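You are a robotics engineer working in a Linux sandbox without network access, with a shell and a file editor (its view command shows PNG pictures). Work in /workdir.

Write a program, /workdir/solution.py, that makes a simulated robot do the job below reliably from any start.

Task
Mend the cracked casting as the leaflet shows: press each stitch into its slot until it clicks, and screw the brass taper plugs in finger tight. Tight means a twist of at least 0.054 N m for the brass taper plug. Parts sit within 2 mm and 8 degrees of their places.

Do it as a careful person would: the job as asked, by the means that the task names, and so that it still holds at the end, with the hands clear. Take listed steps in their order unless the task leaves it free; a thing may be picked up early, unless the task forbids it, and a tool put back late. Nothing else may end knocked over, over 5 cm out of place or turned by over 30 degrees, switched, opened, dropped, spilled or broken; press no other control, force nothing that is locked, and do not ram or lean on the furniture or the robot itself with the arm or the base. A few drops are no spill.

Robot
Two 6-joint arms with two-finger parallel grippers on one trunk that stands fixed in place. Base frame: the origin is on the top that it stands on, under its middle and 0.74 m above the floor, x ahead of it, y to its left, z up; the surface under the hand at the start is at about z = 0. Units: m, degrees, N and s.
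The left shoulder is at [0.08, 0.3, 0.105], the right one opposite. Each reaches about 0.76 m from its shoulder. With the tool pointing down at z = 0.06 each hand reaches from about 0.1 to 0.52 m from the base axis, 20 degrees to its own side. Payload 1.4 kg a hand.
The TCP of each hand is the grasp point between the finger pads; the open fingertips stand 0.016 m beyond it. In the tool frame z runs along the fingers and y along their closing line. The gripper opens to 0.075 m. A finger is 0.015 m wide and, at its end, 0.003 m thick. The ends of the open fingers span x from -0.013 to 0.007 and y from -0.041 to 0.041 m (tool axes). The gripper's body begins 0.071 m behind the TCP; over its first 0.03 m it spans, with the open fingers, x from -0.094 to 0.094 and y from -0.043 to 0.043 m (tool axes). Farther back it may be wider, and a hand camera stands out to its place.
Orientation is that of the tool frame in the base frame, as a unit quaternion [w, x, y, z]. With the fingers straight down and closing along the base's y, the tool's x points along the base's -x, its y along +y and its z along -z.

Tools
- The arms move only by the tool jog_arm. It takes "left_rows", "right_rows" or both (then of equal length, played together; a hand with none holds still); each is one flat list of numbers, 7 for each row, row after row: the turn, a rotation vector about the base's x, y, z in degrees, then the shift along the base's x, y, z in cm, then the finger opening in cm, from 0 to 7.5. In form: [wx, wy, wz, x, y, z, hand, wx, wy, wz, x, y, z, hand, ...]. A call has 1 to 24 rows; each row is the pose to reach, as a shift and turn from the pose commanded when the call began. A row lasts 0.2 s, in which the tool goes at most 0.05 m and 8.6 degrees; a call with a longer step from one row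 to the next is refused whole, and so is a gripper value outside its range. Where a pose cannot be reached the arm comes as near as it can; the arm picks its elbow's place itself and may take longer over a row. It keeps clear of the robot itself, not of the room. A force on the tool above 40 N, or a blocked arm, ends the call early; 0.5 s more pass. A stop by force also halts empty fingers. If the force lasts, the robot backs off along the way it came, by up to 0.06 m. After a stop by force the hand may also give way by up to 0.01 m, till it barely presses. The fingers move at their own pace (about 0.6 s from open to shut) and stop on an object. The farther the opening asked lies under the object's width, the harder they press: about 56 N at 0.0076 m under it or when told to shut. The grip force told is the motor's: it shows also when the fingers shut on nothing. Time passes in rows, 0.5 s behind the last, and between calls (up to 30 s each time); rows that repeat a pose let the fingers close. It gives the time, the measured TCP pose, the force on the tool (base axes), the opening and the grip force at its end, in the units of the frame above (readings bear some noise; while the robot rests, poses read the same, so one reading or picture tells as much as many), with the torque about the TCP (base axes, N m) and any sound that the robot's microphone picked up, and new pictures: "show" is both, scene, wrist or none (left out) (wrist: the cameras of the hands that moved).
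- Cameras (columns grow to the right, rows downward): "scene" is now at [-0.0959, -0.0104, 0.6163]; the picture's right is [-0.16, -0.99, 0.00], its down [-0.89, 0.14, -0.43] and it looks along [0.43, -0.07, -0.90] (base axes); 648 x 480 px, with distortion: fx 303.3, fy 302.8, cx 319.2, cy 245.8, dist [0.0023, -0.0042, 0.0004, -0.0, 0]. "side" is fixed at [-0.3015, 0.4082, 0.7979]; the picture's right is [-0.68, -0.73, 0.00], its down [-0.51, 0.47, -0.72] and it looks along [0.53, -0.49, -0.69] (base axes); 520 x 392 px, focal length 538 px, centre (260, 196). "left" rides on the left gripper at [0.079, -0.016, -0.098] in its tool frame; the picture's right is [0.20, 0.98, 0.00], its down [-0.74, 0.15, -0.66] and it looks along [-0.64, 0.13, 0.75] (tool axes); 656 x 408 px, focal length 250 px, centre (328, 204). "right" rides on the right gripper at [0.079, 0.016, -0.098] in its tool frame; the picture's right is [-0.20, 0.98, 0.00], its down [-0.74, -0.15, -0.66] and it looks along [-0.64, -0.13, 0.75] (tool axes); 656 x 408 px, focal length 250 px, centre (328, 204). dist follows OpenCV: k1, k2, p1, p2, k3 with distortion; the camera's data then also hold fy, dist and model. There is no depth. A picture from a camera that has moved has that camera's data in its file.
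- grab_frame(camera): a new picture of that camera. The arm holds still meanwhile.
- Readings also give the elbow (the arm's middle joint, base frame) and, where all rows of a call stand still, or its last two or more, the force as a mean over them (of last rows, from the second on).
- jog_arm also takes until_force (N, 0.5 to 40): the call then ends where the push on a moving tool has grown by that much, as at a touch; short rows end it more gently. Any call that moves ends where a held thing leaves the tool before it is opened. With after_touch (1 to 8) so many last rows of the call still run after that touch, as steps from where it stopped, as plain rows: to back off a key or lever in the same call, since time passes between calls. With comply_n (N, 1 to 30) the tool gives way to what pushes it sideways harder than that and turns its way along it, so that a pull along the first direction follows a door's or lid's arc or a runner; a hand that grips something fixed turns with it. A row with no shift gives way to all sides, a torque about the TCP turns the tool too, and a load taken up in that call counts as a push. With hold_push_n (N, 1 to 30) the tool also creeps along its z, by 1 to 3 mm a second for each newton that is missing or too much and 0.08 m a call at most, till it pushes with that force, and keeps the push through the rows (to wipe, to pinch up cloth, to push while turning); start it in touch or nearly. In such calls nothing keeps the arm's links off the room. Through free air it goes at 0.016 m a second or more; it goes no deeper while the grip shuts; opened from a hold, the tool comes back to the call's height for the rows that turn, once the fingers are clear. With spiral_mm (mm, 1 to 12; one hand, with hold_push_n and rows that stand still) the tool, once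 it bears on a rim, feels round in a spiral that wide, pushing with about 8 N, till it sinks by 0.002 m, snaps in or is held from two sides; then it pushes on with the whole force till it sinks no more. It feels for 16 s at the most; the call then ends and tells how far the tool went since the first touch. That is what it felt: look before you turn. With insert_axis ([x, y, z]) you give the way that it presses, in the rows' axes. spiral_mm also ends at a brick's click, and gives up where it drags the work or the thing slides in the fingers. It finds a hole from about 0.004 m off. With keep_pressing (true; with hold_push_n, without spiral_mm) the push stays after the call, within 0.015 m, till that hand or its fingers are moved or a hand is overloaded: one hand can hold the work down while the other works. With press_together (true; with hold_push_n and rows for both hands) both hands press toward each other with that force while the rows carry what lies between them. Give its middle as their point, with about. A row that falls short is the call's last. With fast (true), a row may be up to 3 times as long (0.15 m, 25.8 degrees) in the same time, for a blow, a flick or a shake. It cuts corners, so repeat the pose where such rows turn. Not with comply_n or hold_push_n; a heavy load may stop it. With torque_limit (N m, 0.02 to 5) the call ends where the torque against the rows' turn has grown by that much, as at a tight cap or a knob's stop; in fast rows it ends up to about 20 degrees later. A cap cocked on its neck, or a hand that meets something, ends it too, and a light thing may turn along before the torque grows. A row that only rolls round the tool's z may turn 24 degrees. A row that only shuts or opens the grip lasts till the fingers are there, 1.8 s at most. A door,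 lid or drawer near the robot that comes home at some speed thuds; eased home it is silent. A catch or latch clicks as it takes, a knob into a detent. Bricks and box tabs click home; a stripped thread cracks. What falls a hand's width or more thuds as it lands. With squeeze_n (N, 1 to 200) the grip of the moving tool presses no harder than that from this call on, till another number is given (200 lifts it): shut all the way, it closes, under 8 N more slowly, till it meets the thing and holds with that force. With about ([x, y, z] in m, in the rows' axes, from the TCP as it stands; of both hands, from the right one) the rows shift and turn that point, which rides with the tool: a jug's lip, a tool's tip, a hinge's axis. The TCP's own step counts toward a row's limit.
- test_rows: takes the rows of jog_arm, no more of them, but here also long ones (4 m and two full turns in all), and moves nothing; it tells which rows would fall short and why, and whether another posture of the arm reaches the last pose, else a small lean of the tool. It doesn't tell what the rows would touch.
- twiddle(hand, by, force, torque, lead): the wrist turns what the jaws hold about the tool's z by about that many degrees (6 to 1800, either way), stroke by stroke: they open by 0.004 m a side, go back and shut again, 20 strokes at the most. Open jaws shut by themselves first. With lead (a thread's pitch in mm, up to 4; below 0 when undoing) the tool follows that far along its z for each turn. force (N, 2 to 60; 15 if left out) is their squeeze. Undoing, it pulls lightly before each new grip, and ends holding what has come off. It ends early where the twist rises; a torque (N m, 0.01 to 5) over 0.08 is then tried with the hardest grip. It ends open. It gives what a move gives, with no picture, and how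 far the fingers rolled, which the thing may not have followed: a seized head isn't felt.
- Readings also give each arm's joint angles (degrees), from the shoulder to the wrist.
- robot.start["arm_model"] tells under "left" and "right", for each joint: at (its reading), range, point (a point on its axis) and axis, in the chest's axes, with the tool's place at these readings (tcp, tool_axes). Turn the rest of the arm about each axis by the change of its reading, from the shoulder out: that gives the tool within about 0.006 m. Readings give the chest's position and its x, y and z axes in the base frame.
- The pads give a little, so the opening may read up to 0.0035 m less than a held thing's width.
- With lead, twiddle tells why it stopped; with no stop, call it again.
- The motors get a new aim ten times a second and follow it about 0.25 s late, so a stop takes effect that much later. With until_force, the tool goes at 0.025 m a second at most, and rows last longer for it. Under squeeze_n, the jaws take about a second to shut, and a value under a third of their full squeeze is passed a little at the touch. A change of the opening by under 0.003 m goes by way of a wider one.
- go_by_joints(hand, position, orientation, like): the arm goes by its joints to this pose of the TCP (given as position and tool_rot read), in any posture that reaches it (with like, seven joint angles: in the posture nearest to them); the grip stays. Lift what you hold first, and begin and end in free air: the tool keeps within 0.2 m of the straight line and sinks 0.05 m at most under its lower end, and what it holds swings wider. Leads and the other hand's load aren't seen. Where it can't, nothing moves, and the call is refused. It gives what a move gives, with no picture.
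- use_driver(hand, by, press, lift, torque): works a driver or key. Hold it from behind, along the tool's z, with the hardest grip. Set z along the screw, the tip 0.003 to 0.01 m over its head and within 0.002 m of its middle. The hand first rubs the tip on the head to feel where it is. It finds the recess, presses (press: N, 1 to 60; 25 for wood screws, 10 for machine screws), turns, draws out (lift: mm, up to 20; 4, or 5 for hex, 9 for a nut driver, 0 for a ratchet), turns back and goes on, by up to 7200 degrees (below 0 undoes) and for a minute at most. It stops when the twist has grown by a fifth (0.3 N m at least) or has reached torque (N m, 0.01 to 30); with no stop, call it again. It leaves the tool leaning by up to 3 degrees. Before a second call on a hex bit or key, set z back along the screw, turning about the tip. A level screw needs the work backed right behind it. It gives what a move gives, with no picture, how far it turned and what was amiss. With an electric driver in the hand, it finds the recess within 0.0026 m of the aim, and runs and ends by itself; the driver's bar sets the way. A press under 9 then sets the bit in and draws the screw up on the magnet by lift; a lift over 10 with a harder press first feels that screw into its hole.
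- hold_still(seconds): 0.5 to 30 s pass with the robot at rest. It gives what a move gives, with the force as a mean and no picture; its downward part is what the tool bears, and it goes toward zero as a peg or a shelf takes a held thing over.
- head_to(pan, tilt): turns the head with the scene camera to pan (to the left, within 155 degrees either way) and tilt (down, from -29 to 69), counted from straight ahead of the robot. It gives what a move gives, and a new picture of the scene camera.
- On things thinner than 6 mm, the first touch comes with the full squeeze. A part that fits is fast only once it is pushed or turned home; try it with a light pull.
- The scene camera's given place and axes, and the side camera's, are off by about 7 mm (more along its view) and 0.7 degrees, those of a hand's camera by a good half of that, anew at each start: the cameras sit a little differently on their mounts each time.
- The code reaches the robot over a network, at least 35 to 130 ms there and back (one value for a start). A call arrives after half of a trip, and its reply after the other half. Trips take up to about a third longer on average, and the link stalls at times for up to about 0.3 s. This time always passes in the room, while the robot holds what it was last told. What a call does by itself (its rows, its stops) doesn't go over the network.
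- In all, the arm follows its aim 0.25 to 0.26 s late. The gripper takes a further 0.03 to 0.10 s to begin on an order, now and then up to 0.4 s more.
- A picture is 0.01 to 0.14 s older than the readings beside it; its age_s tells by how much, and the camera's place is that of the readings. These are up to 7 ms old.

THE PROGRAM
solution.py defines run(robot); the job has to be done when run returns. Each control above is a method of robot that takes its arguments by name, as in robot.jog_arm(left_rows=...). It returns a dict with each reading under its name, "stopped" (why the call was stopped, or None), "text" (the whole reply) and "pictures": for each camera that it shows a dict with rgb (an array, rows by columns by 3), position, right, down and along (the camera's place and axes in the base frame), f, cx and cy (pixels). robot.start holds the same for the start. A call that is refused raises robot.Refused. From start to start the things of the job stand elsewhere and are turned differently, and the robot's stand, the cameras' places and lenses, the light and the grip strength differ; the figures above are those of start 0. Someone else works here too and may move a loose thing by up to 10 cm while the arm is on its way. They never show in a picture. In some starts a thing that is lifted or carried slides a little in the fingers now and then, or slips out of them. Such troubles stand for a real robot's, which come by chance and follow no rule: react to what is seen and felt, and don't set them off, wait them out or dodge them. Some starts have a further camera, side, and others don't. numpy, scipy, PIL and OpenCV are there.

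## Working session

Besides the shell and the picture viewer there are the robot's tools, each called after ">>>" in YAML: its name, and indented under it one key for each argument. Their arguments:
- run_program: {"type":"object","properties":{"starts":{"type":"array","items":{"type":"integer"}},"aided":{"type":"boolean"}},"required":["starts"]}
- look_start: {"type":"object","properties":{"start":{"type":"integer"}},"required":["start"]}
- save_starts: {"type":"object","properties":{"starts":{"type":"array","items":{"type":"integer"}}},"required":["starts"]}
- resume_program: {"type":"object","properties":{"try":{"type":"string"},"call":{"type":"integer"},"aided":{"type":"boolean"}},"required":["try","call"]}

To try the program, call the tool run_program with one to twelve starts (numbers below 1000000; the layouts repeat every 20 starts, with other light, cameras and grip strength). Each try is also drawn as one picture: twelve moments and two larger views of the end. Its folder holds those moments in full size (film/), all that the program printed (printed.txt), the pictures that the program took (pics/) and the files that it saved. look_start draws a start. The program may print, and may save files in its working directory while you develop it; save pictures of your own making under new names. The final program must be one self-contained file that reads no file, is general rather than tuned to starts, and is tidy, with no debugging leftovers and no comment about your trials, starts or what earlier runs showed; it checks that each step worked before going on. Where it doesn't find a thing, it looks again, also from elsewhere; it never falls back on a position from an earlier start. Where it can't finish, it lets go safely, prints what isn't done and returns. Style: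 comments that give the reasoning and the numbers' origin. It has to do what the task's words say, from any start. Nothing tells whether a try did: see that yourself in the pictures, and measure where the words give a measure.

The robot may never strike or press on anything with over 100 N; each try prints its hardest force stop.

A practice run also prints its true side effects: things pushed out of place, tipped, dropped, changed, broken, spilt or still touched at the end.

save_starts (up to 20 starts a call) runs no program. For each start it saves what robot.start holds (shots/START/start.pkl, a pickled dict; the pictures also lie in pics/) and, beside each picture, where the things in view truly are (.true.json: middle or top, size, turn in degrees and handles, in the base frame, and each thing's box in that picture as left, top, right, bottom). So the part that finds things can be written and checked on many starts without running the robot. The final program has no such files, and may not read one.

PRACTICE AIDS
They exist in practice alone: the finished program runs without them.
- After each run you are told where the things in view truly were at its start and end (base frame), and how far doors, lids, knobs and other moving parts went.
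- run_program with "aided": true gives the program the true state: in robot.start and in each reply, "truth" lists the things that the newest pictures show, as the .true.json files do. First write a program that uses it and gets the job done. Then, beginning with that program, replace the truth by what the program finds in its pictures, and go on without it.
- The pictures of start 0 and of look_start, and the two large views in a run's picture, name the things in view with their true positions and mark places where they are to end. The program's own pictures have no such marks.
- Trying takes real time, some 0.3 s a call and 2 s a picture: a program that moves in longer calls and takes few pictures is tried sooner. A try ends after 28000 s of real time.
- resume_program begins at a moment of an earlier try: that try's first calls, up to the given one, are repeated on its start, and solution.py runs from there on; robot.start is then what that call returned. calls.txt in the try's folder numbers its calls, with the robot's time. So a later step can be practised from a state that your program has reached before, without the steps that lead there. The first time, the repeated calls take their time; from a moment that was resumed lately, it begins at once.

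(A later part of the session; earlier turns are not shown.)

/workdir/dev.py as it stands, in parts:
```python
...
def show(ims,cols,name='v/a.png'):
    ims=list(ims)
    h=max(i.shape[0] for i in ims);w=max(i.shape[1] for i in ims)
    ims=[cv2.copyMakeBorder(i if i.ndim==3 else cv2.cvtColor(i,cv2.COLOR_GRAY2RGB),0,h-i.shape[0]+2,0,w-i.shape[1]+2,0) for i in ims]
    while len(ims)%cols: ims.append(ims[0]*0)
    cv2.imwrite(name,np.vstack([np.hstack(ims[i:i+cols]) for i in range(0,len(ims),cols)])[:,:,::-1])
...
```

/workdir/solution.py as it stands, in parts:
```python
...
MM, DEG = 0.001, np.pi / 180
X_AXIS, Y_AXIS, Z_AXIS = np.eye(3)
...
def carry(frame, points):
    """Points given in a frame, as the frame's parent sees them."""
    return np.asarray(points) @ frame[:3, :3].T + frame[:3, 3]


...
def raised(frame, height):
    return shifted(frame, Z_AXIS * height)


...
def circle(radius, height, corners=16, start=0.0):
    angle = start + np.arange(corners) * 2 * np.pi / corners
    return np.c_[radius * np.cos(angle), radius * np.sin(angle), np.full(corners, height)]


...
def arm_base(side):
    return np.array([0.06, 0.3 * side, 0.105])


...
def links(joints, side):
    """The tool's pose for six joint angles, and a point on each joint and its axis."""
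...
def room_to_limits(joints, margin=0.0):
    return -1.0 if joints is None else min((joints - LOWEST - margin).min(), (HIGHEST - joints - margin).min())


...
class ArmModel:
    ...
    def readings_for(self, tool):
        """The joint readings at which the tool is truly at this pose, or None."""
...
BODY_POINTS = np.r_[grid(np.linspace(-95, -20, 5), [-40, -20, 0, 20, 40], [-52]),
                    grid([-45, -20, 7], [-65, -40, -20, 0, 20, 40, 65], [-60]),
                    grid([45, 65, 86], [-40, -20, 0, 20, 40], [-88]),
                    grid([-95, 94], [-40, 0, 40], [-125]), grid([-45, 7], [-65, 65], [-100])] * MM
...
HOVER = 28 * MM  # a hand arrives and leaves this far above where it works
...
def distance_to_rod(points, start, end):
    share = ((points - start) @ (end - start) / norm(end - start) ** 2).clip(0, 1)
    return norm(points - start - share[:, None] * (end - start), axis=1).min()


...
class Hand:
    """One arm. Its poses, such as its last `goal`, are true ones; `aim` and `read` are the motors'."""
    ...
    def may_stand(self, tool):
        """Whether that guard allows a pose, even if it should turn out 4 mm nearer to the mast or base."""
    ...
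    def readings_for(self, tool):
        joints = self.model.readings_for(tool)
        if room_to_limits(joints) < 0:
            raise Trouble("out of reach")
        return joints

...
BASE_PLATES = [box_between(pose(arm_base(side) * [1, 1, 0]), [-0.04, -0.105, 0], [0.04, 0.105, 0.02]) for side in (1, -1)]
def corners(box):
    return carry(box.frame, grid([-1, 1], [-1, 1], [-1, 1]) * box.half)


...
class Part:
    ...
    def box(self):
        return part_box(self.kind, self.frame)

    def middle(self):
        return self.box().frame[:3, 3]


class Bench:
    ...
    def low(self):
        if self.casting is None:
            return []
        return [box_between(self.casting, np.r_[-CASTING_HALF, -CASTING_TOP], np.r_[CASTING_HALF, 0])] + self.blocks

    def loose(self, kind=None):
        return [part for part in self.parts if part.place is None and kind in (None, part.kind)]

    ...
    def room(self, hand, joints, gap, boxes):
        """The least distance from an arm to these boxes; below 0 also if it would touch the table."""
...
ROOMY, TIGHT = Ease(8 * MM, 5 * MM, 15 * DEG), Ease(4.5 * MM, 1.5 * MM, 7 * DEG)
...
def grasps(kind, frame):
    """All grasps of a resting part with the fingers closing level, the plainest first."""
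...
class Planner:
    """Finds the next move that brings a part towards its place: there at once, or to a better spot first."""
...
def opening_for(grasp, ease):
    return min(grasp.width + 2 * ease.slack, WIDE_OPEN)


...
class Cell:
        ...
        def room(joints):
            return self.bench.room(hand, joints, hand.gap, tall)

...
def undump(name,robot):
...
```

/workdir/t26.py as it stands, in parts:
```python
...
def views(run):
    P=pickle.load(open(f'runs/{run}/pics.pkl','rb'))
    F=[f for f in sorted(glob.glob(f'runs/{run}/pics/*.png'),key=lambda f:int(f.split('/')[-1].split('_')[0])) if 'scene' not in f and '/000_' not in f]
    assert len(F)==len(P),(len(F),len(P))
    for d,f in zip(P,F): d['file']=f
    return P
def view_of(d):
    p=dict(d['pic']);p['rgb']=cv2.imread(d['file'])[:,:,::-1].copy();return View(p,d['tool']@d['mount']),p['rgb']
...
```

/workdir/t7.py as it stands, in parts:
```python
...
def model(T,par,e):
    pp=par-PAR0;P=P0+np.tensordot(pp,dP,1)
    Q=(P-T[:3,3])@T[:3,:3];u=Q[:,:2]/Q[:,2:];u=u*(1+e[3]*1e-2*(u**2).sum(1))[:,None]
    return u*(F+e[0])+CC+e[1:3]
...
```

```bash
cd /workdir; echo S15; grep -B14 -A6 "TROUBLE the hand was held" runs/025_start15/notes.txt | cut -c1-190 | head -24; echo S7; grep -B12 -A8 "TROUBLE the arm" runs/025_start7/notes.txt | cut -c1-190;  echo S5; grep "MOVE\|TROUBLE\|LANDED\|SLID\|refind\|gripped\|pressed\|standing\|survey" runs/025_start5/notes.txt | cut -c1-190 | sed -n 1,90p; echo S1; cat runs/025_start1/notes.txt
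```

```text
S15
  699 casting right 163 164 [-0.5 -0.2 -0.3  0.  -0.2 -0.2]
  699 foot 0.88 12.0 13.2 32 40 | me [ 293.8 -106.7   31.2] true [ 298. -103.   31.] y-121 t0
  704    settled [ 1.1  0.2  0.1  0.1  0.  -0.2] 0.3
  708    reply stopped in row 5 (right hand): the torque grew by the amount asked; the commanded pose is now the measured one None
  709 stroke 13 24.4 13.1 [0.0, 0.02, 0.01]
  711    settled [-0.7  0.   0.1  0.1  0.2 -1.1] 0
  719    reply stopped in row 22 (right hand): the torque grew by the amount asked; the commanded pose is now the measured one None
  720 stroke 14 38.4 13.0 [0.02, -0.02, -0.04]
  721 casting right 187 187 [ 0.1 -0.3  0.4 -0.2 -0.1  0.2]
  721 foot 0.92 12.0 12.6 26 39 | me [ 293.9 -106.6   30.6] true [ 298. -103.   31.] y-140 t0
  723 DUMP fill6.pkl call 428
  723 MOVE 6 plug right True 28.0 [ 170.5 -231.7   42.9   -0.1    0.    18.4] [ 285.7 -149.    66.8    0.     0.   123.9]
  728 casting right 74 96 [-0.2  0.5  0.  -0.1 -0.  -0.2]
  728 refind plug ['0.85'] [-0.1  0.  -0.2  0.1 -0.3 17. ] | me [ 170.8 -231.6   17.9] true [ 176. -229.   18.] y-113 t0
  730 TROUBLE the hand was held up
  737 casting right 47 47 [ 0.3  0.6  0.3 -0.  -0.2 -0. ]
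  741 casting right 246 269 [-0.  -0.6  0.1 -0.3  0.3  0.3]
  747 casting right 219 234 [ 1.4  0.2 -0.3 -0.  -0.4  0.1]
  751 casting right 314 316 [ 0.1  0.5 -0.1 -0.   0.  -0.2]
  751 survey 4 [('plug', np.float64(0.8)), ('plug', np.float64(0.79)), ('plug', np.float64(0.77)), ('plug', np.float64(0.83))]
  751 MOVE 6 plug right True 28.0 [ 190.5 -273.2   42.8    0.5    0.4   82.4] [ 285.7 -149.    66.8    0.     0.   123.9]
--
 1488    settled [-0.2 -0.  -0.1 -0.1  0.1  0. ] 0
 1489 TROUBLE the plug does not come tight
S7
  222 casting right 247 249 [-0.   0.7 -0.4  0.  -0.1 -0.1]
  225    settled [ 0.2 -0.  -0.   0.  -0.  -0.2] 0.3
  227    reply stopped in row 8 (right hand): the force on the tool changed by as much as was asked; the commanded pose now lies on the row's line, as far along as the tool got snap
  227 pressed 14 [-0.5 -0.2 -0.4 -0.1 -0.1 -0.1]
  229 DUMP fill2.pkl call 137
  229 MOVE 2 medium right True 26.0 [193.3  94.8  25.2  -0.3  -0.   51.5] [ 262.6 -174.8   49.3    0.    -0.     0.4]
  234 casting right 0 0 [0. 0. 0. 0. 0. 0.]
  234 refind medium ['0.96', '0.62', '0.94'] [ 2.4  2.   0.4  0.  -0.2 -0. ] | me [205.9 109.4   8.8] true [212. 119.   9.] y-39 t0
  237    settled [ 0.1  0.4 -0.4 -0.  -0.  -0.1] 0.3
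  242    settled [ 0.1  0.5  1.4  0.  -0.1  0. ] 0.3
  242 gripped 8.8 | me [205.9 109.4   8.8] true [213. 120.  10.] y-38 t0
  246    reply stopped in row 8 (right hand): the held thing left the tool; the commanded pose is now the measured one None
  246 TROUBLE the arm was held up
  253 casting right 123 127 [ 0.   0.3 -0.1  0.1 -0.2 -0.2]
  256 casting right 0 0 [0. 0. 0. 0. 0. 0.]
  260 casting right 179 180 [ 0.2  0.7 -0.  -0.1 -0.1 -0.1]
  263 casting right 0 0 [0. 0. 0. 0. 0. 0.]
  263 survey 4 [('short', np.float64(0.83)), ('short', np.float64(0.8)), ('plug', np.float64(0.79)), ('plug', np.float64(0.79)), ('plug', np.float64(0.79)), ('plug', np.float64(0.77)), ('plu
  263 MOVE 2 medium right True 26.0 [160.1  62.4  25.3   0.1   0.2  42.3] [ 283.6 -174.7   49.3    0.    -0.     0.4]
  269 casting right 80 96 [-0.5 -0.5 -0.5 -0.   0.1 -0. ]
  269 refind medium ['0.97', '0.74', '0.63'] [ 0.1 -0.6 -0.5 -0.   0.1  0.4] | me [156.6  58.6   8.1] true [164.  68.   9.] y-48 t0
S5
  151 survey 12 [('plug', np.float64(0.83)), ('plug', np.float64(0.83)), ('plug', np.float64(0.83)), ('medium', np.float64(0.82)), ('plug', np.float64(0.8)), ('plug', np.float64(0.79)), ('sh
  151 MOVE 0 long right True 26.0 [386.  108.4  26.3  17.7 -26.3  65.6] [285.9 -87.1  50.2  -0.1 -30.   -0.1]
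  172 refind long ['0.93', '0.60', '0.65'] [ 1.6 -0.2  1.7 -0.1 -0.   0.1] | me [392.  118.9  10.2] true [387. 125.   9.] y158 t0
  181 gripped 8.8 | me [392.  118.9  10.2] true [389. 126.   9.] y158 t1
  194    standing 42 42 [ 1.6 -0.2  0.2 -0.1 -0.1  0. ]
  202 LANDED 0 lead [-1.8  0.5 -0.   0.   0.  -0. ] at [-3.1 -0.2  0.1 -0.3 -0.1  0.3] tips 9.1
  209 LANDED 1 lead [ 0.4  0.6 -0.   0.   0.  -0.2] at [ 0.5  0.1 -7.  -0.2 -0.2 -0.1] tips 9.1
  218 pressed 14 [ 0.7 -1.  -0.4  0.4 -0.3  0.1]
  220 MOVE 1 medium right True 26.0 [401.8  22.3  25.3   0.    0.1 -78.7] [ 314.6 -129.2   49.3   -0.    -0.    -0.2]
  226 refind medium ['0.96', '0.75', '0.64'] [ 2.   0.9  0.  -0.   0.1  0.1] | me [400.8  38.2   8.5] true [396.  43.   9.] y-168 t0
  234 gripped 8.8 | me [400.8  38.2   8.5] true [396.  43.   9.] y-168 t0
  248    standing 50 50 [-0.9 -0.1  0.3  0.  -0.2  0.1]
  257 SLID [-0.4 -0.1  4.6  0.   0.1 -0. ]
  257 LANDED 0 lead [-0.5  0.1 -0.   0.  -0.  -0.2] at [ 0.3 -0.1 -8.3  0.   0.3 -0.3] tips 8.8
  266 pressed 14 [-0.3  0.4 -0.4 -0.2  0.1 -0.1]
  268 MOVE 2 medium right True 19.0 [185.6   1.5  41.2   0.5  -0.7 176.9] [ 281.5 -171.1   49.3   -0.    -0.    -0.2]
  279 refind medium ['0.87', '0.59', '0.85'] [ 0.3  0.7  0.5 -0.1  0.2 -0.1] | me [180.1   2.7  24.9] true [176.   6.  25.] y-93 t0
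  286 gripped 8.8 | me [180.1   2.7  24.9] true [177.   7.  25.] y-93 t1
  303    standing 28 30 [-0.8 -0.1  0.3 -0.   0.1  0.2]
  309 LANDED 0 lead [ 1.2  0.6  0.   0.  -0.  -0.3] at [ 0.2 -0.1 -5.9  0.2  0.3 -0.5] tips 9.3
  318 pressed 14 [ 0.7  0.2 -0.6 -0.  -0.   0.1]
  320 MOVE 3 short right True 26.0 [256.9 205.7  26.3  14.  -27.7  52.8] [ 276.5 -213.1   50.3   -0.1  -30.    -0.1]
  326 refind short ['0.88', '0.86', '0.85'] [-1.2 -0.   0.2 -0.  -0.   0. ] | me [262.6 215.    8.8] true [260. 220.   9.] y-36 t0
  335 gripped 8.6 | me [262.6 215.    8.8] true [261. 223.  12.] y-36 t0
  342 SLID [-7.2 -0.5  1.3  0.1 -1.6  0.4]
  349 SLID [-2.9 -0.6  3.4  0.2 -0.7  0.4]
  349    standing 12 15 [-5.5  1.1  2.4  0.  -0.   0.1]
  358 SLID [-2.3 -0.7  2.7  0.3 -0.9  0.4]
  358 LANDED 0 lead [-0.6 -0.9  0.  -0.   0.  -0.5] at [ 3.8 -1.7 -1.6  0.2 -1.   0.2] tips 6.4
  366 SLID [-2.6 -0.6  3.3  0.2 -0.2  0.2]
  366    standing 11 15 [-5.7  1.5  2.8 -0.   0.  -0. ]
  374 LANDED 1 lead [-0.3 -1.   0.  -0.   0.  -0.2] at [-0.9 -1.8 -0.3 -0.3 -0.1  0. ] tips 6.9
  382 LANDED 2 lead [ 0.4  0.3  0.   0.   0.  -0.2] at [-0.   0.2 -0.4 -0.2  0.3 -0.1] tips 6.9
  390 LANDED 3 lead [ 0.4  0.1  0.   0.   0.  -0.1] at [-0.4  0.2 -0.4 -0.4  0.2  0.1] tips 6.9
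  398 LANDED 4 lead [ 1.   0.3  0.   0.   0.  -0.2] at [ 0.7 -1.1 -0.4 -0.  -0.1 -0.4] tips 6.9
  405 LANDED 5 lead [-0.1  1.   0.   0.   0.   0.1] at [ 1.1 -0.6 -0.5 -0.1 -0.1  0.1] tips 6.9
  413 LANDED 6 lead [-0.3  1.1  0.   0.   0.  -0. ] at [ 1.1  2.1 -0.3 -0.2 -0.2 -0.1] tips 6.9
  421 LANDED 7 lead [-1.2  0.4  0.   0.   0.   0. ] at [-1.7  0.  -0.3  0.1 -0.4  0.2] tips 6.9
  430 LANDED 8 lead [-0.5 -0.5  0.   0.   0.  -0.1] at [ 1.1 -0.6 -0.4 -0.1 -0.1  0.2] tips 6.9
  438 LANDED 9 lead [-0.4  0.3  0.   0.   0.  -0.2] at [-0.8  1.7 -0.1  0.2 -0.3 -0. ] tips 6.9
  446 LANDED 10 lead [-0.8 -0.4  0.   0.   0.  -0.2] at [ 0.7 -2.5 -0.3 -0.1 -0.2 -0.2] tips 6.9
  454 LANDED 11 lead [-0.8  0.2  0.   0.   0.  -0. ] at [-0.   2.3 -0.1 -0.1 -0.2  0.1] tips 6.9
  462 LANDED 12 lead [-0.4 -0.2  0.   0.   0.  -0.1] at [-2.6 -0.7 -0.3 -0.1  0.2  0.1] tips 6.9
  471 LANDED 13 lead [ 0.3 -0.4  0.   0.   0.  -0.1] at [ 4.1 -0.1 -6.4  0.  -0.3  0.1] tips 6.9
  473 TROUBLE the part does not go in
  515 survey 4 [('plug', np.float64(0.83)), ('plug', np.float64(0.83)), ('plug', np.float64(0.83)), ('plug', np.float64(0.8)), ('plug', np.float64(0.79)), ('short', np.float64(0.74)), ('shor
  515 MOVE 3 short right True 26.0 [354.2 182.6  26.4   8.8 -29.7  31.6] [ 276.5 -213.1   50.3   -0.1  -30.    -0.1]
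  535 refind short ['0.87', '0.85', '0.85'] [-3.3 -4.1 -1.2  0.  -0.4  0.3] | me [360.8 184.9   7.5] true [358. 189.   9.] y123 t0
  544 gripped 8.4 | me [360.8 184.9   7.5] true [358. 189.   9.] y123 t0
  552 SLID [-4.6 -0.7  3.1 -0.3  2.1  0.2]
  559 SLID [-3.4 -0.7  3.6 -0.2  1.6  0.2]
  559    standing 9 10 [-6.7  1.4  3.1 -0.   0.   0.2]
  567 SLID [-2.7 -0.7  3.4 -0.4  0.6  0.5]
  567 LANDED 0 lead [ 1.5  0.1  0.   0.  -0.  -0.2] at [ 4.6 -0.7 -2.2 -0.2  0.5  0.4] tips 8.3
  575 SLID [-3.1 -0.5  3.3 -0.4  1.4  0.5]
  575    standing 10 10 [-6.2  1.6  3.3 -0.  -0.1  0.1]
  584 SLID [-2.4 -0.5  2.9 -0.3  0.5  0.6]
  584 LANDED 1 lead [ 2.8 -1.5  0.   0.  -0.  -0.6] at [ 5.9 -2.9 -1.9 -0.4  0.6 -0.2] tips 9.3
  592 SLID [-2.4 -0.5  2.8 -0.4  0.5  0.4]
  592    standing 8 10 [-5.2  1.9  3.2 -0.  -0.1  0.1]
  600 SLID [-2.6 -0.4  2.8 -0.3  1.4  0.4]
  600 LANDED 2 lead [ 2.6 -0.4  0.   0.  -0.  -0.6] at [ 5.8 -1.9 -2.4 -0.3  1.4 -0.4] tips 9.8
  609 SLID [-2.2 -0.4  2.5 -0.3  0.7  0.3]
  609    standing 7 10 [-4.2  1.7  3.4 -0.   0.1  0.1]
  617 SLID [-2.4 -0.3  2.6 -0.3  1.5  0.4]
  617 LANDED 3 lead [ 2.2 -1.   0.   0.  -0.  -0.4] at [ 5.6 -2.2 -2.4  0.1  1.8 -0. ] tips 10.7
  626    standing 7 10 [-1.7  0.7  2.  -0.  -0.1  0.2]
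  634 SLID [-2.  -0.2  2.2 -0.3  0.8  0.6]
  634 LANDED 4 lead [ 1.3 -0.1  0.   0.   0.  -0.4] at [ 3.  -1.5 -2.1 -0.2  0.9  0.1] tips 11.3
  643    standing 6 10 [-2.5  0.8  1.7 -0.  -0.1 -0.3]
  651 SLID [-2.1 -0.2  2.  -0.3  1.1  0. ]
  651 LANDED 5 lead [ 4.4 -0.7  0.  -0.   0.   0.1] at [ 7.5 -2.1 -2.5 -0.3  1.2  0.1] tips 11.6
  660    standing 6 11 [-1.7  0.6  1.7 -0.  -0.3 -0.2]
  668 SLID [-1.8 -0.2  2.2 -0.4  0.4 -0. ]
  668 LANDED 6 lead [ 2.8 -0.9  0.   0.   0.  -0. ] at [ 4.4 -0.3 -2.5 -0.5  0.6  0.1] tips 11.9
  677    standing 7 8 [-1.3  1.   1.7 -0.  -0.2  0.2]
  685 SLID [-2.2 -0.1  1.6 -0.4  2.3  0.2]
  685 LANDED 7 lead [ 2.6 -0.3  0.  -0.   0.  -0.3] at [ 3.5 -2.1 -2.5 -0.3  2.3  0. ] tips 12.0
  693    standing 6 12 [-1.5  0.   2.2 -0.  -0.2 -0.2]
  702 LANDED 8 lead [2.2 0.  0.  0.  0.  0.1] at [ 3.4  0.2 -1.   0.2  0.   0.2] tips 12.9
  710 LANDED 9 lead [ 0.8  0.3  0.   0.   0.  -0. ] at [-0.7  0.3 -3.9 -0.2  0.  -0.1] tips 12.9
  719 pressed 14 [ 0.9  0.3  3.1 -0.2 -0.4  0. ]
  723 pressed 24 [-2.1 -1.   3.9 -0.  -0.1 -0.1]
  728 pressed 34 [-3.  -2.1  2.8 -0.3 -0.6  0.1]
  728 TROUBLE the stitch did not click
  746 survey 4 [('plug', np.float64(0.83)), ('plug', np.float64(0.83)), ('plug', np.float64(0.83)), ('plug', np.float64(0.8)), ('plug', np.float64(0.79)), ('short', np.float64(0.83)), ('shor
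  746 MOVE 3 short right False 26.0 [ 288.2 -214.7   49.3   -0.1    0.4   -9.4] [ 410.  -254.7   25.3   -0.    -0.   -90. ]
  754 refind short ['0.47', '0.09', '0.44'] [-1.3  1.7 -0.6  0.  -0.1 10.1] | me [ 282.1 -212.2   31.9] true [ 277. -208.   30.] y90 t19
  762 gripped 8.6 | me [ 282.1 -212.2   31.9] true [ 277. -208.   30.] y90 t19
  769 SLID [  5.8   0.    1.1  -0.  -18.4  -0. ]
S1
   24 casting right 227 227 [-15.    9.3   0.6   1.9  -1.7  -0.7]
   28 casting right 157 156 [ 1.6  0.1 -0.6  0.3  0.   0.2]
   34 casting right 157 157 [ 0.5 -0.6 -0.4 -0.3  0.1 -0.4]
   39 casting right 104 104 [-0.6 -2.5  0.8  0.1 -0.   0.2]
   44 casting right 228 228 [ 0.1 -1.2  0.4  0.1 -0.2  0.2]
   49 casting right 228 228 [-0.3  1.8 -0.8 -0.  -0.2 -0.2]
   68 casting left 22 64 [0. 0. 0. 0. 0. 0.]
   72 casting left 26 144 [0. 0. 0. 0. 0. 0.]
   77 casting left 62 161 [0. 0. 0. 0. 0. 0.]
   82 casting left 11 32 [0. 0. 0. 0. 0. 0.]
```

```bash
cd /workdir; for s in 6 7 9 15 5; do echo S$s; grep "stroke\|foot\|MOVE [5-9]" runs/025_start$s/notes.txt | awk '/MOVE/{printf "\n%s: ",$3} /stroke/{ if ($4!="180.0") printf "[%s %s] ",$3,$4} /foot/{ if ($(NF-2)+0<32) printf "%s ",$(NF-1)}'; echo; done; cat > t31.py <<'E'
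from t26 import *
ims=[]
P=views('025_start5')
for t in (326,342,349,390,471,559):
    d=min(P,key=lambda d:abs(d['t']-t));v,rgb=view_of(d)
    ims.append(cv2.resize(rgb[100:240,250:440],None,fx=2.3,fy=2.3,interpolation=cv2.INTER_CUBIC))
P=views('025_start1')
for t in (68,72,77):
    d=min(P,key=lambda d:abs(d['t']-t));v,rgb=view_of(d)
    ims.append(cv2.resize(rgb,None,fx=0.666,fy=0.666,interpolation=cv2.INTER_AREA))
show(ims,3)
E
python3 t31.py
```

```text
S6

5: [12 10.1] y153 [13 44.0] [14 11.6] [15 1.3] y153 
6: [12 69.4] y146 [13 44.0] [14 13.6] [15 0.4] y146 
7: [12 5.8] y23 [13 -0.3] y23 
8: y-64 [13 65.0] [14 7.0] y-106 [15 1.4] y-106 [16 44.0] y-106 [17 8.6] [18 44.0] [19 16.8] 
8: 
S7

5: [13 123.8] [14 0.9] y99 
6: [12 5.4] y33 [13 -0.3] y33 
7: [12 14.3] y87 [13 44.0] [14 6.4] [15 44.0] [16 18.7] y87 [17 44.0] [18 14.4] [19 44.0] 
7: 
S9

5: [12 5.6] y23 [13 6.4] y23 
6: [12 7.1] y15 [13 3.2] y15 
7: [12 8.1] y-117 [13 44.0] [14 14.7] [15 44.0] [16 15.5] y-117 [17 44.0] [18 16.2] [19 5.3] y-117 
8: [12 6.4] y-8 [13 44.0] [14 15.7] [15 44.0] [16 15.9] y-8 [17 2.1] y-8 
9: [12 4.6] y164 [13 8.6] y164 
S15

5: y-121 [13 24.4] [14 38.4] y-140 
6: 
6: [13 126.0] [14 4.7] y-145 
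7: [12 6.0] y-153 [13 3.0] y-153 
8: y18 [13 3.1] [14 -0.2] y18 [15 1.4] y18 [16 1.1] y18 [17 0.4] y18 [18 1.6] y18 [19 0.6] y18 
8: 
S5

5: y160 [13 4.2] [14 0.3] y159 
6: 
6: 
6: [12 13.4] y-147 [13 44.0] [14 7.4] [15 2.7] y-147 
7: y15 [17 121.8] [18 0.9] y-34 
8: [12 7.8] y15 [13 0.0] y15 [14 0.8] y15 [15 0.9] y15 [16 1.0] y15 [17 1.2] y15 [18 0.7] y15 [19 1.3] y15 
8: 
```

View /workdir/v/a.png

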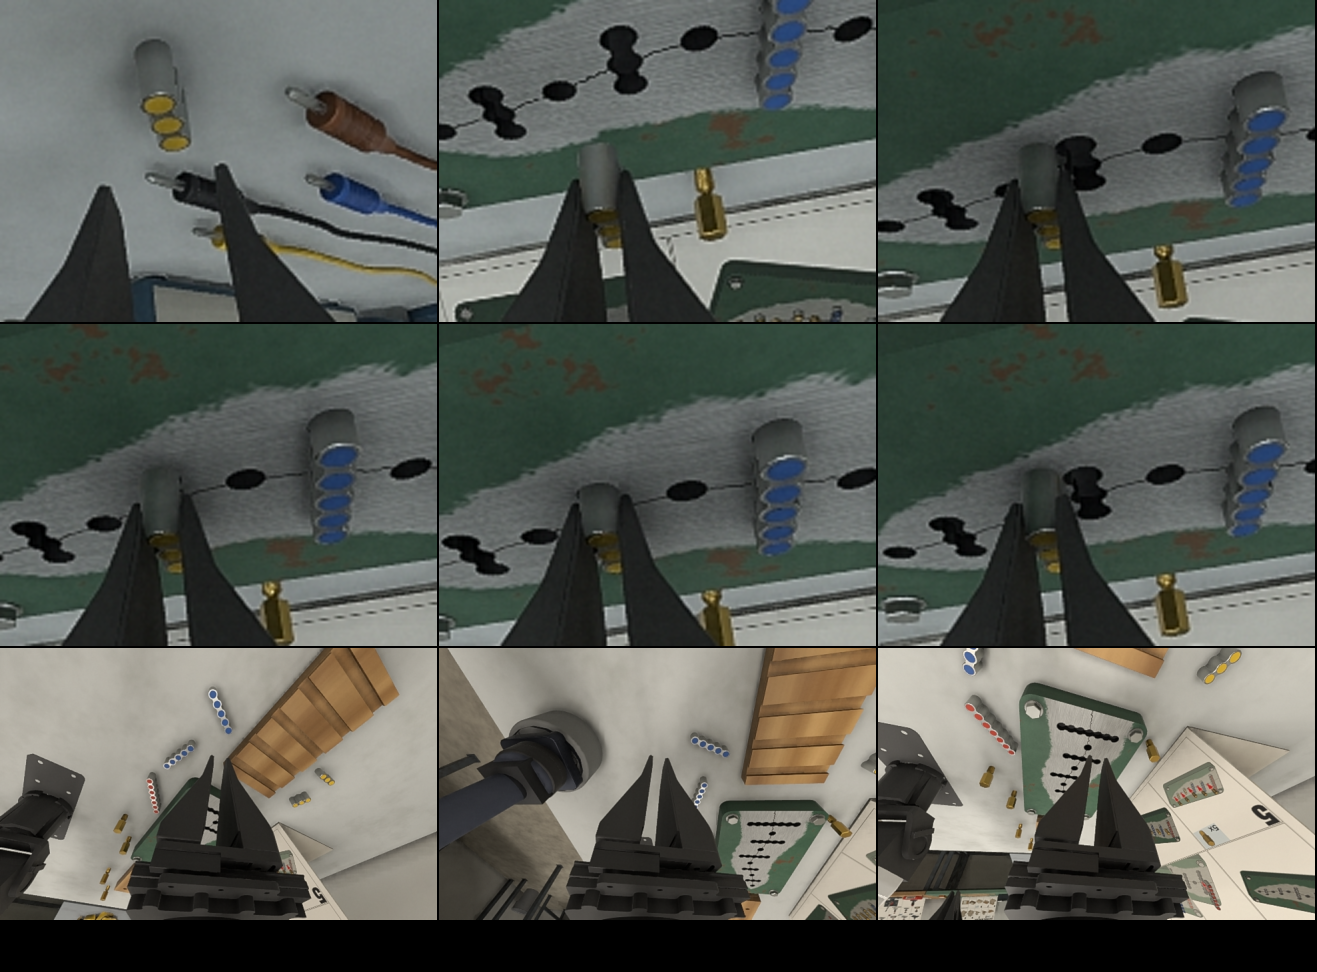

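```bash
cd /workdir; grep -B28 -A8 "TROUBLE the plug does not stand" runs/025_start5/notes.txt | cut -c1-200; sed -n '/^ *746 MOVE/,/MOVE 4/p' runs/025_start5/notes.txt | grep -v "casting\|settled\|in fingers" | cut -c1-200
```

```text
 1122 refind plug ['0.88'] [ 0.4  0.3 -0.3 -0.  -0.1  2.6] | me [ 414.3 -192.2   17.6] true [ 411. -187.   18.] y-48 t0
 1124    settled [-0.9 -0.9 -0.1 -0.1  0.1  0. ] 0.3
 1129    settled [ 1.4  0.1  0.6  0.2 -0.3  0. ] 0.3
 1130 gripped 12.4 | me [ 414.3 -192.2   17.6] true [ 410. -187.   18.] y-48 t1
 1136 casting right 186 187 [-0.2 -0.5  0.4 -0.4  0.   0. ]
 1136    in fingers 0.85 14 30
 1136    in fingers 0.87 18 32
 1136 SLID [ 1.5 -0.1 -3.6 -9.4  2.9 -0.1]
 1136 watch [ -0.2  -0.1 -38.6  -7.    7.5 -60. ] [ -0.2  -0.1 -38.6  -7.    7.5 -60. ] | me [ 306.2 -149.5   73.7] true [ 304. -145.   71.] y3 t0
 1139    settled [ 0.2  1.  -0.5 -0.   0.   0.1] 0.3
 1141    reply stopped in row 6 (right hand): the force on the tool changed by as much as was asked; the commanded pose now lies on the row's line, as far along as the tool got None
 1142    reply stopped in row 3 (right hand): the force on the tool changed by as much as was asked; the commanded pose now lies on the row's line, as far along as the tool got None
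 1143 casting right 158 158 [-0.1  0.6 -0.4 -0.2  0.  -0.1]
 1143    in fingers 0.83 20 33
 1143    standing 22 32 [-0.8  1.6 -2.5  0.   0.4 -0.4]
 1143 watch [  1.2  -0.4 -41.4  -6.7   7.9 -60.4] [ -1.3   0.2 -36.9  -6.8   6.9 -60. ] | me [ 307.1 -147.9   42. ] true [ 306. -145.   42.] y4 t10
 1147    settled [-0.   0.3  0.  -0.   0.2  0.1] 0.3
 1149    reply stopped in row 8 (right hand): the force on the tool changed by as much as was asked; the commanded pose now lies on the row's line, as far along as the tool got None
 1150    reply stopped in row 3 (right hand): the force on the tool changed by as much as was asked; the commanded pose now lies on the row's line, as far along as the tool got None
 1151 casting right 163 163 [ 0.5 -0.9  0.3 -0.1 -0.1  0.1]
 1151    in fingers 0.82 16 31
 1151    in fingers 0.91 19 30
 1151 SLID [-1.6  0.1  2.   6.9 -4.9 -0.4]
 1151 watch [  3.4  -0.4 -43.   -3.1  -0.2 -60.6] [  0.3   0.3 -38.9  -3.2  -1.2 -60.3] | me [ 294.2 -153.7   40.6] true [ 293. -151.   42.] y4 t10
 1151 LANDED 0 lead [ 0.2 -2.2 -0.  -0.  -0.   0. ] at [-0.3 -1.3 -1.2  6.9 -4.8 -0.5] tips 22.9
 1159 stroke 0 180.0 21.7 [0.0, 0.05, 0.06]
 1160 casting right 178 191 [-0.2 -0.3 -0.1  0.4 -0.  -0. ]
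 1160 foot 0.07 12.0 10.7 2 39 | me [ 293.1 -150.2   28.7] true [ 283. -137.   33.] y-149 t51
 1160 TROUBLE the plug does not stand in its hole
 1166 casting right 195 209 [-0.2  0.4  0.2  0.1 -0.2 -0.1]
 1171 casting right 203 217 [ 0.8  0.2 -0.3 -0.4 -0.2  0.3]
 1176 casting right 237 242 [ 0.1 -0.7 -0.3 -0.4 -0.1  0.1]
 1180 casting right 207 235 [ 0.5  0.7  0.4  0.1 -0.1 -0.2]
 1180 survey 4 [('plug', np.float64(0.83)), ('plug', np.float64(0.8)), ('plug', np.float64(0.79)), ('plug', np.float64(0.62))]
 1180 MOVE 6 plug right False 28.0 [ 280.8 -139.2   55.6   -0.2   -4.6   16.1] [289.5  10.   42.8   0.    0.    0. ]
 1186 casting right 280 296 [ 0.1 -1.  -0.2  0.1  0.   0.2]
 1186 refind plug ['0.57'] [ 0.7  4.6 -0.1 -2.6 -8.4 10. ] | me [ 281.3 -134.5   30.4] true [ 283. -137.   33.] y-149 t51
  746 MOVE 3 short right False 26.0 [ 288.2 -214.7   49.3   -0.1    0.4   -9.4] [ 410.  -254.7   25.3   -0.    -0.   -90. ]
  754 refind short ['0.47', '0.09', '0.44'] [-1.3  1.7 -0.6  0.  -0.1 10.1] | me [ 282.1 -212.2   31.9] true [ 277. -208.   30.] y90 t19
  762 gripped 8.6 | me [ 282.1 -212.2   31.9] true [ 277. -208.   30.] y90 t19
  769 SLID [  5.8   0.    1.1  -0.  -18.4  -0. ]
  769 watch [-10.8   0.  -26.9  28.8  -0.  177.7] [-10.8   0.  -26.9  28.8  -0.  177.7] | me [ 406.7 -246.3   33.1] true [ 403. -241.   33.] y1 t18
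  773    reply stopped in row 16 (right hand): the force on the tool changed by as much as was asked; the commanded pose now lies on the row's line, as far along as the tool got None
  775    reply stopped in row 5 (right hand): the force on the tool changed by as much as was asked; the commanded pose now lies on the row's line, as far along as the tool got None
  778 MOVE 3 short right True 26.0 [251.9 200.6  26.1  13.5 -28.3  49.6] [ 276.5 -213.1   50.3   -0.1  -30.    -0.1]
  786 refind short ['0.88', '0.87', '0.86'] [ 1.3 -1.7 -1.3 -0.1  0.4 -0. ] | me [260.7 208.    7.2] true [255. 214.   9.] y-39 t0
  794 gripped 8.6 | me [260.7 208.    7.2] true [256. 214.   9.] y-39 t1
  802 watch [ -3.7   0.  -28.5   0.   30.    0. ] [ -3.6   0.  -27.8  -0.1  29.9   0.1] | me [ 285.5 -222.4   59.4] true [ 282. -217.   60.] y-90 t1
  806    reply stopped in row 7 (right hand): the force on the tool changed by as much as was asked; the commanded pose now lies on the row's line, as far along as the tool got None
  807    reply stopped in row 2 (right hand): the force on the tool changed by as much as was asked; the commanded pose now lies on the row's line, as far along as the tool got None
  808    standing 16 18 [ 0.6 -0.1  0.3 -0.  -0.2  0.2]
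  808 watch [ -2.9  -0.1 -28.6   0.   29.8   0.2] [ -3.6   0.1 -27.7  -0.   29.8   0.2] | me [ 289.6 -223.9   32.5] true [ 286. -219.   33.] y-90 t1
  814    reply stopped in row 7 (right hand): the force on the tool changed by as much as was asked; the commanded pose now lies on the row's line, as far along as the tool got None
  817 watch [ -2.9  -0.1 -28.6   0.   29.8   0.2] [ -3.6   0.1 -27.6  -0.1  29.6   0.2] | me [ 288.4 -213.    26.9] true [ 285. -208.   27.] y-91 t1
  817 LANDED 0 lead [-1.6  0.3  0.   0.   0.  -0.2] at [ 0.4  0.1 -5.6 -0.  -0.7 -0.2] tips 8.3
  826    reply stopped in row 7 (right hand): the force on the tool changed by as much as was asked; the commanded pose now lies on the row's line, as far along as the tool got snap
  826 pressed 14 [ 0.1 -0.1  0.1  0.1  0.1 -0.2]
  828 DUMP fill4.pkl call 622
  828 MOVE 4 short right True 26.0 [ 410.3 -251.1   25.3   -0.    -0.    90.9] [ 295.2 -255.1   49.4   -0.    -0.    -0.2]
```

```bash
cd /workdir; cat > off.py <<'E'
from solution import *
import solution as S
from dev import show
S.note=lambda *a:None
def refused(self,path):
    out=set();b=arm_base(self.side)
    for k,q in enumerate(path):
        P=carry(links(q,self.side)[0],BODY_POINTS)
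        if distance_to_rod(P,0*Z_AXIS,Z_AXIS)<0.033 or distance_to_rod(P,b*[1,1,0],b)<0.062: out.add(k)
    return out
Hand.refused=refused
def plan_view(B,extra=(),sc=1.0):
    im=np.full((int(620*sc),int(1300*sc),3),235,np.uint8)
    px=lambda P:np.int32(np.c_[(0.52-P[:,1])*1000*sc,(0.62-P[:,0])*1000*sc])
    for s in B.bare: cv2.circle(im,tuple(px(s[None])[0]),1,(150,150,150),-1)
    for boxes,c in ((B.tall,(200,200,255)),(B.low(),(190,220,170)),(BASE_PLATES,(120,120,120))):
        for b in boxes: cv2.fillConvexPoly(im,cv2.convexHull(px(corners(b))),c)
    for p in B.parts: cv2.fillConvexPoly(im,cv2.convexHull(px(corners(p.box()))),{'long':(220,0,0),'medium':(0,0,220),'short':(230,200,0),'plug':(140,90,0)}[p.kind])
    for P in extra:
        for q in px(P): cv2.circle(im,tuple(q),1,(0,0,0),-1)
    return im
def why(job,part,idx):
    pl=Planner(job.bench,job.hands,part,idx)
    for g in grasps(part.kind,part.frame):
        L=[]
        for h in pl.hands:
            tool=part.frame@g.tool;J=[h.model.readings_for(raised(tool,z)) for z in (0,HOVER)]
            if min(room_to_limits(j) for j in J)<0: L.append('%s -'%h.name[0]);continue
            L.append('%s lim%3.0f elbow%3.0f room%5.1f %s'%(h.name[0],min(room_to_limits(j) for j in J)/DEG,J[0][2]/DEG,job.bench.room(h,J[0],opening_for(g,TIGHT),pl.boxes)/MM,'' if h.may_stand(tool) else 'guard'))
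        if any(len(l)>3 for l in L): print('xyz'[np.argmax(abs(g.closing))],'%4.0f %4.1f'%(np.arcsin(-(part.frame@g.tool)[2,0])/DEG,g.cost),L)
E
cat > t33.py <<'E'
from off import *
ims=[]
for run in ('025_start0','025_start11'):
    job=undump(f'runs/{run}/fill2.pkl',None);ims.append(plan_view(job.bench));print(run,[(p.kind,p.middle()/MM) for p in job.bench.loose('medium')])
    for p in job.bench.loose('medium'): why(job,p,2)
show(ims,1)
E
python3 t33.py | awk 'NR<=200' | cut -c1-110 | awk '/^0/{n=0} {n++; if(n<24) print}'
```

```text
025_start0 [('medium', array([191.4869, -33.071 ,   8.3149]))]
y   -0  0.5 ['r lim 28 elbow118 room -3.9 ', 'l -']
y    0  0.5 ['r lim 27 elbow116 room -4.3 ', 'l lim 20 elbow 86 room -4.3 ']
y   -0  0.5 ['r lim 28 elbow118 room -5.2 ', 'l -']
y    0  0.5 ['r lim 27 elbow116 room -5.1 ', 'l lim 21 elbow 88 room -5.1 ']
y   -0  1.6 ['r lim 28 elbow118 room -5.8 ', 'l -']
y    0  1.6 ['r lim 27 elbow115 room -5.9 ', 'l lim 19 elbow 83 room -5.9 ']
y   -0  1.6 ['r lim 28 elbow118 room -6.2 ', 'l -']
y    0  1.6 ['r lim 27 elbow117 room -6.1 ', 'l lim 22 elbow 91 room -6.1 ']
y   15  2.0 ['r lim 20 elbow116 room -2.7 ', 'l -']
y  -15  2.0 ['r lim 28 elbow118 room -4.3 ', 'l -']
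y   15  2.0 ['r lim 28 elbow117 room -2.8 ', 'l lim 34 elbow100 room -2.8 ']
y  -15  2.0 ['r lim 24 elbow113 room -4.8 ', 'l lim  3 elbow 69 room -4.8 ']
y   15  2.0 ['r lim 23 elbow116 room -5.2 ', 'l -']
y  -15  2.0 ['r lim 28 elbow118 room -5.9 ', 'l -']
y   15  2.0 ['r lim 27 elbow118 room -5.0 ', 'l lim 35 elbow102 room -5.0 ']
y  -15  2.0 ['r lim 25 elbow114 room -5.0 ', 'l lim  5 elbow 72 room -5.0 ']
y   15  3.1 ['r lim 18 elbow115 room -6.3 ', 'l -']
y  -15  3.1 ['r lim 29 elbow119 room -5.6 ', 'l -']
y   15  3.1 ['r lim 28 elbow117 room -5.8 ', 'l lim 34 elbow 98 room -5.8 ']
y  -15  3.1 ['r lim 23 elbow111 room -8.5 ', 'l lim  1 elbow 65 room -8.5 ']
y   15  3.1 ['r lim 25 elbow117 room -6.2 ', 'l -']
y  -15  3.1 ['r lim 27 elbow117 room -6.2 ', 'l -']
025_start11 [('medium', array([352.8751, 277.0454,   9.0087]))]
y   -0  0.5 ['l lim 27 elbow105 room -7.8 ', 'r -']
y   -0  0.5 ['l lim 27 elbow108 room -4.3 ', 'r -']
y   -0  1.6 ['l lim 26 elbow102 room -8.9 ', 'r -']
y   -0  1.6 ['l lim 28 elbow111 room -3.1 ', 'r -']
y   15  2.0 ['l lim 43 elbow121 room -6.2 ', 'r -']
y  -15  2.0 ['l lim 10 elbow 89 room -7.7 ', 'r -']
y   15  2.0 ['l lim 43 elbow124 room -4.3 ', 'r -']
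y  -15  2.0 ['l lim 11 elbow 92 room -6.0 ', 'r -']
y   15  3.1 ['l lim 43 elbow119 room -9.7 ', 'r -']
y  -15  3.1 ['l lim  8 elbow 85 room -9.7 ', 'r -']
y   15  3.1 ['l lim 43 elbow126 room -0.8 ', 'r -']
y  -15  3.1 ['l lim 12 elbow 95 room -3.4 ', 'r -']
y   30  3.5 ['l lim 38 elbow137 room -6.5 ', 'r -']
y   30  3.5 ['l lim 36 elbow139 room -3.0 ', 'r -']
y   40  4.5 ['l lim 28 elbow147 room -6.1 ', 'r -']
y   40  4.5 ['l lim 26 elbow149 room -3.1 ', 'r -']
y   30  4.6 ['l lim 40 elbow135 room -8.4 ', 'r -']
y   30  4.6 ['l lim 34 elbow141 room -0.5 ', 'r -']
y   48  5.3 ['l lim 19 elbow156 room -5.4 ', 'r -']
y   48  5.3 ['l lim 18 elbow157 room -3.2 ', 'r -']
y   40  5.6 ['l lim 30 elbow145 room -8.7 ', 'r -']
y   40  5.6 ['l lim 24 elbow151 room  0.1 ', 'r -']
```

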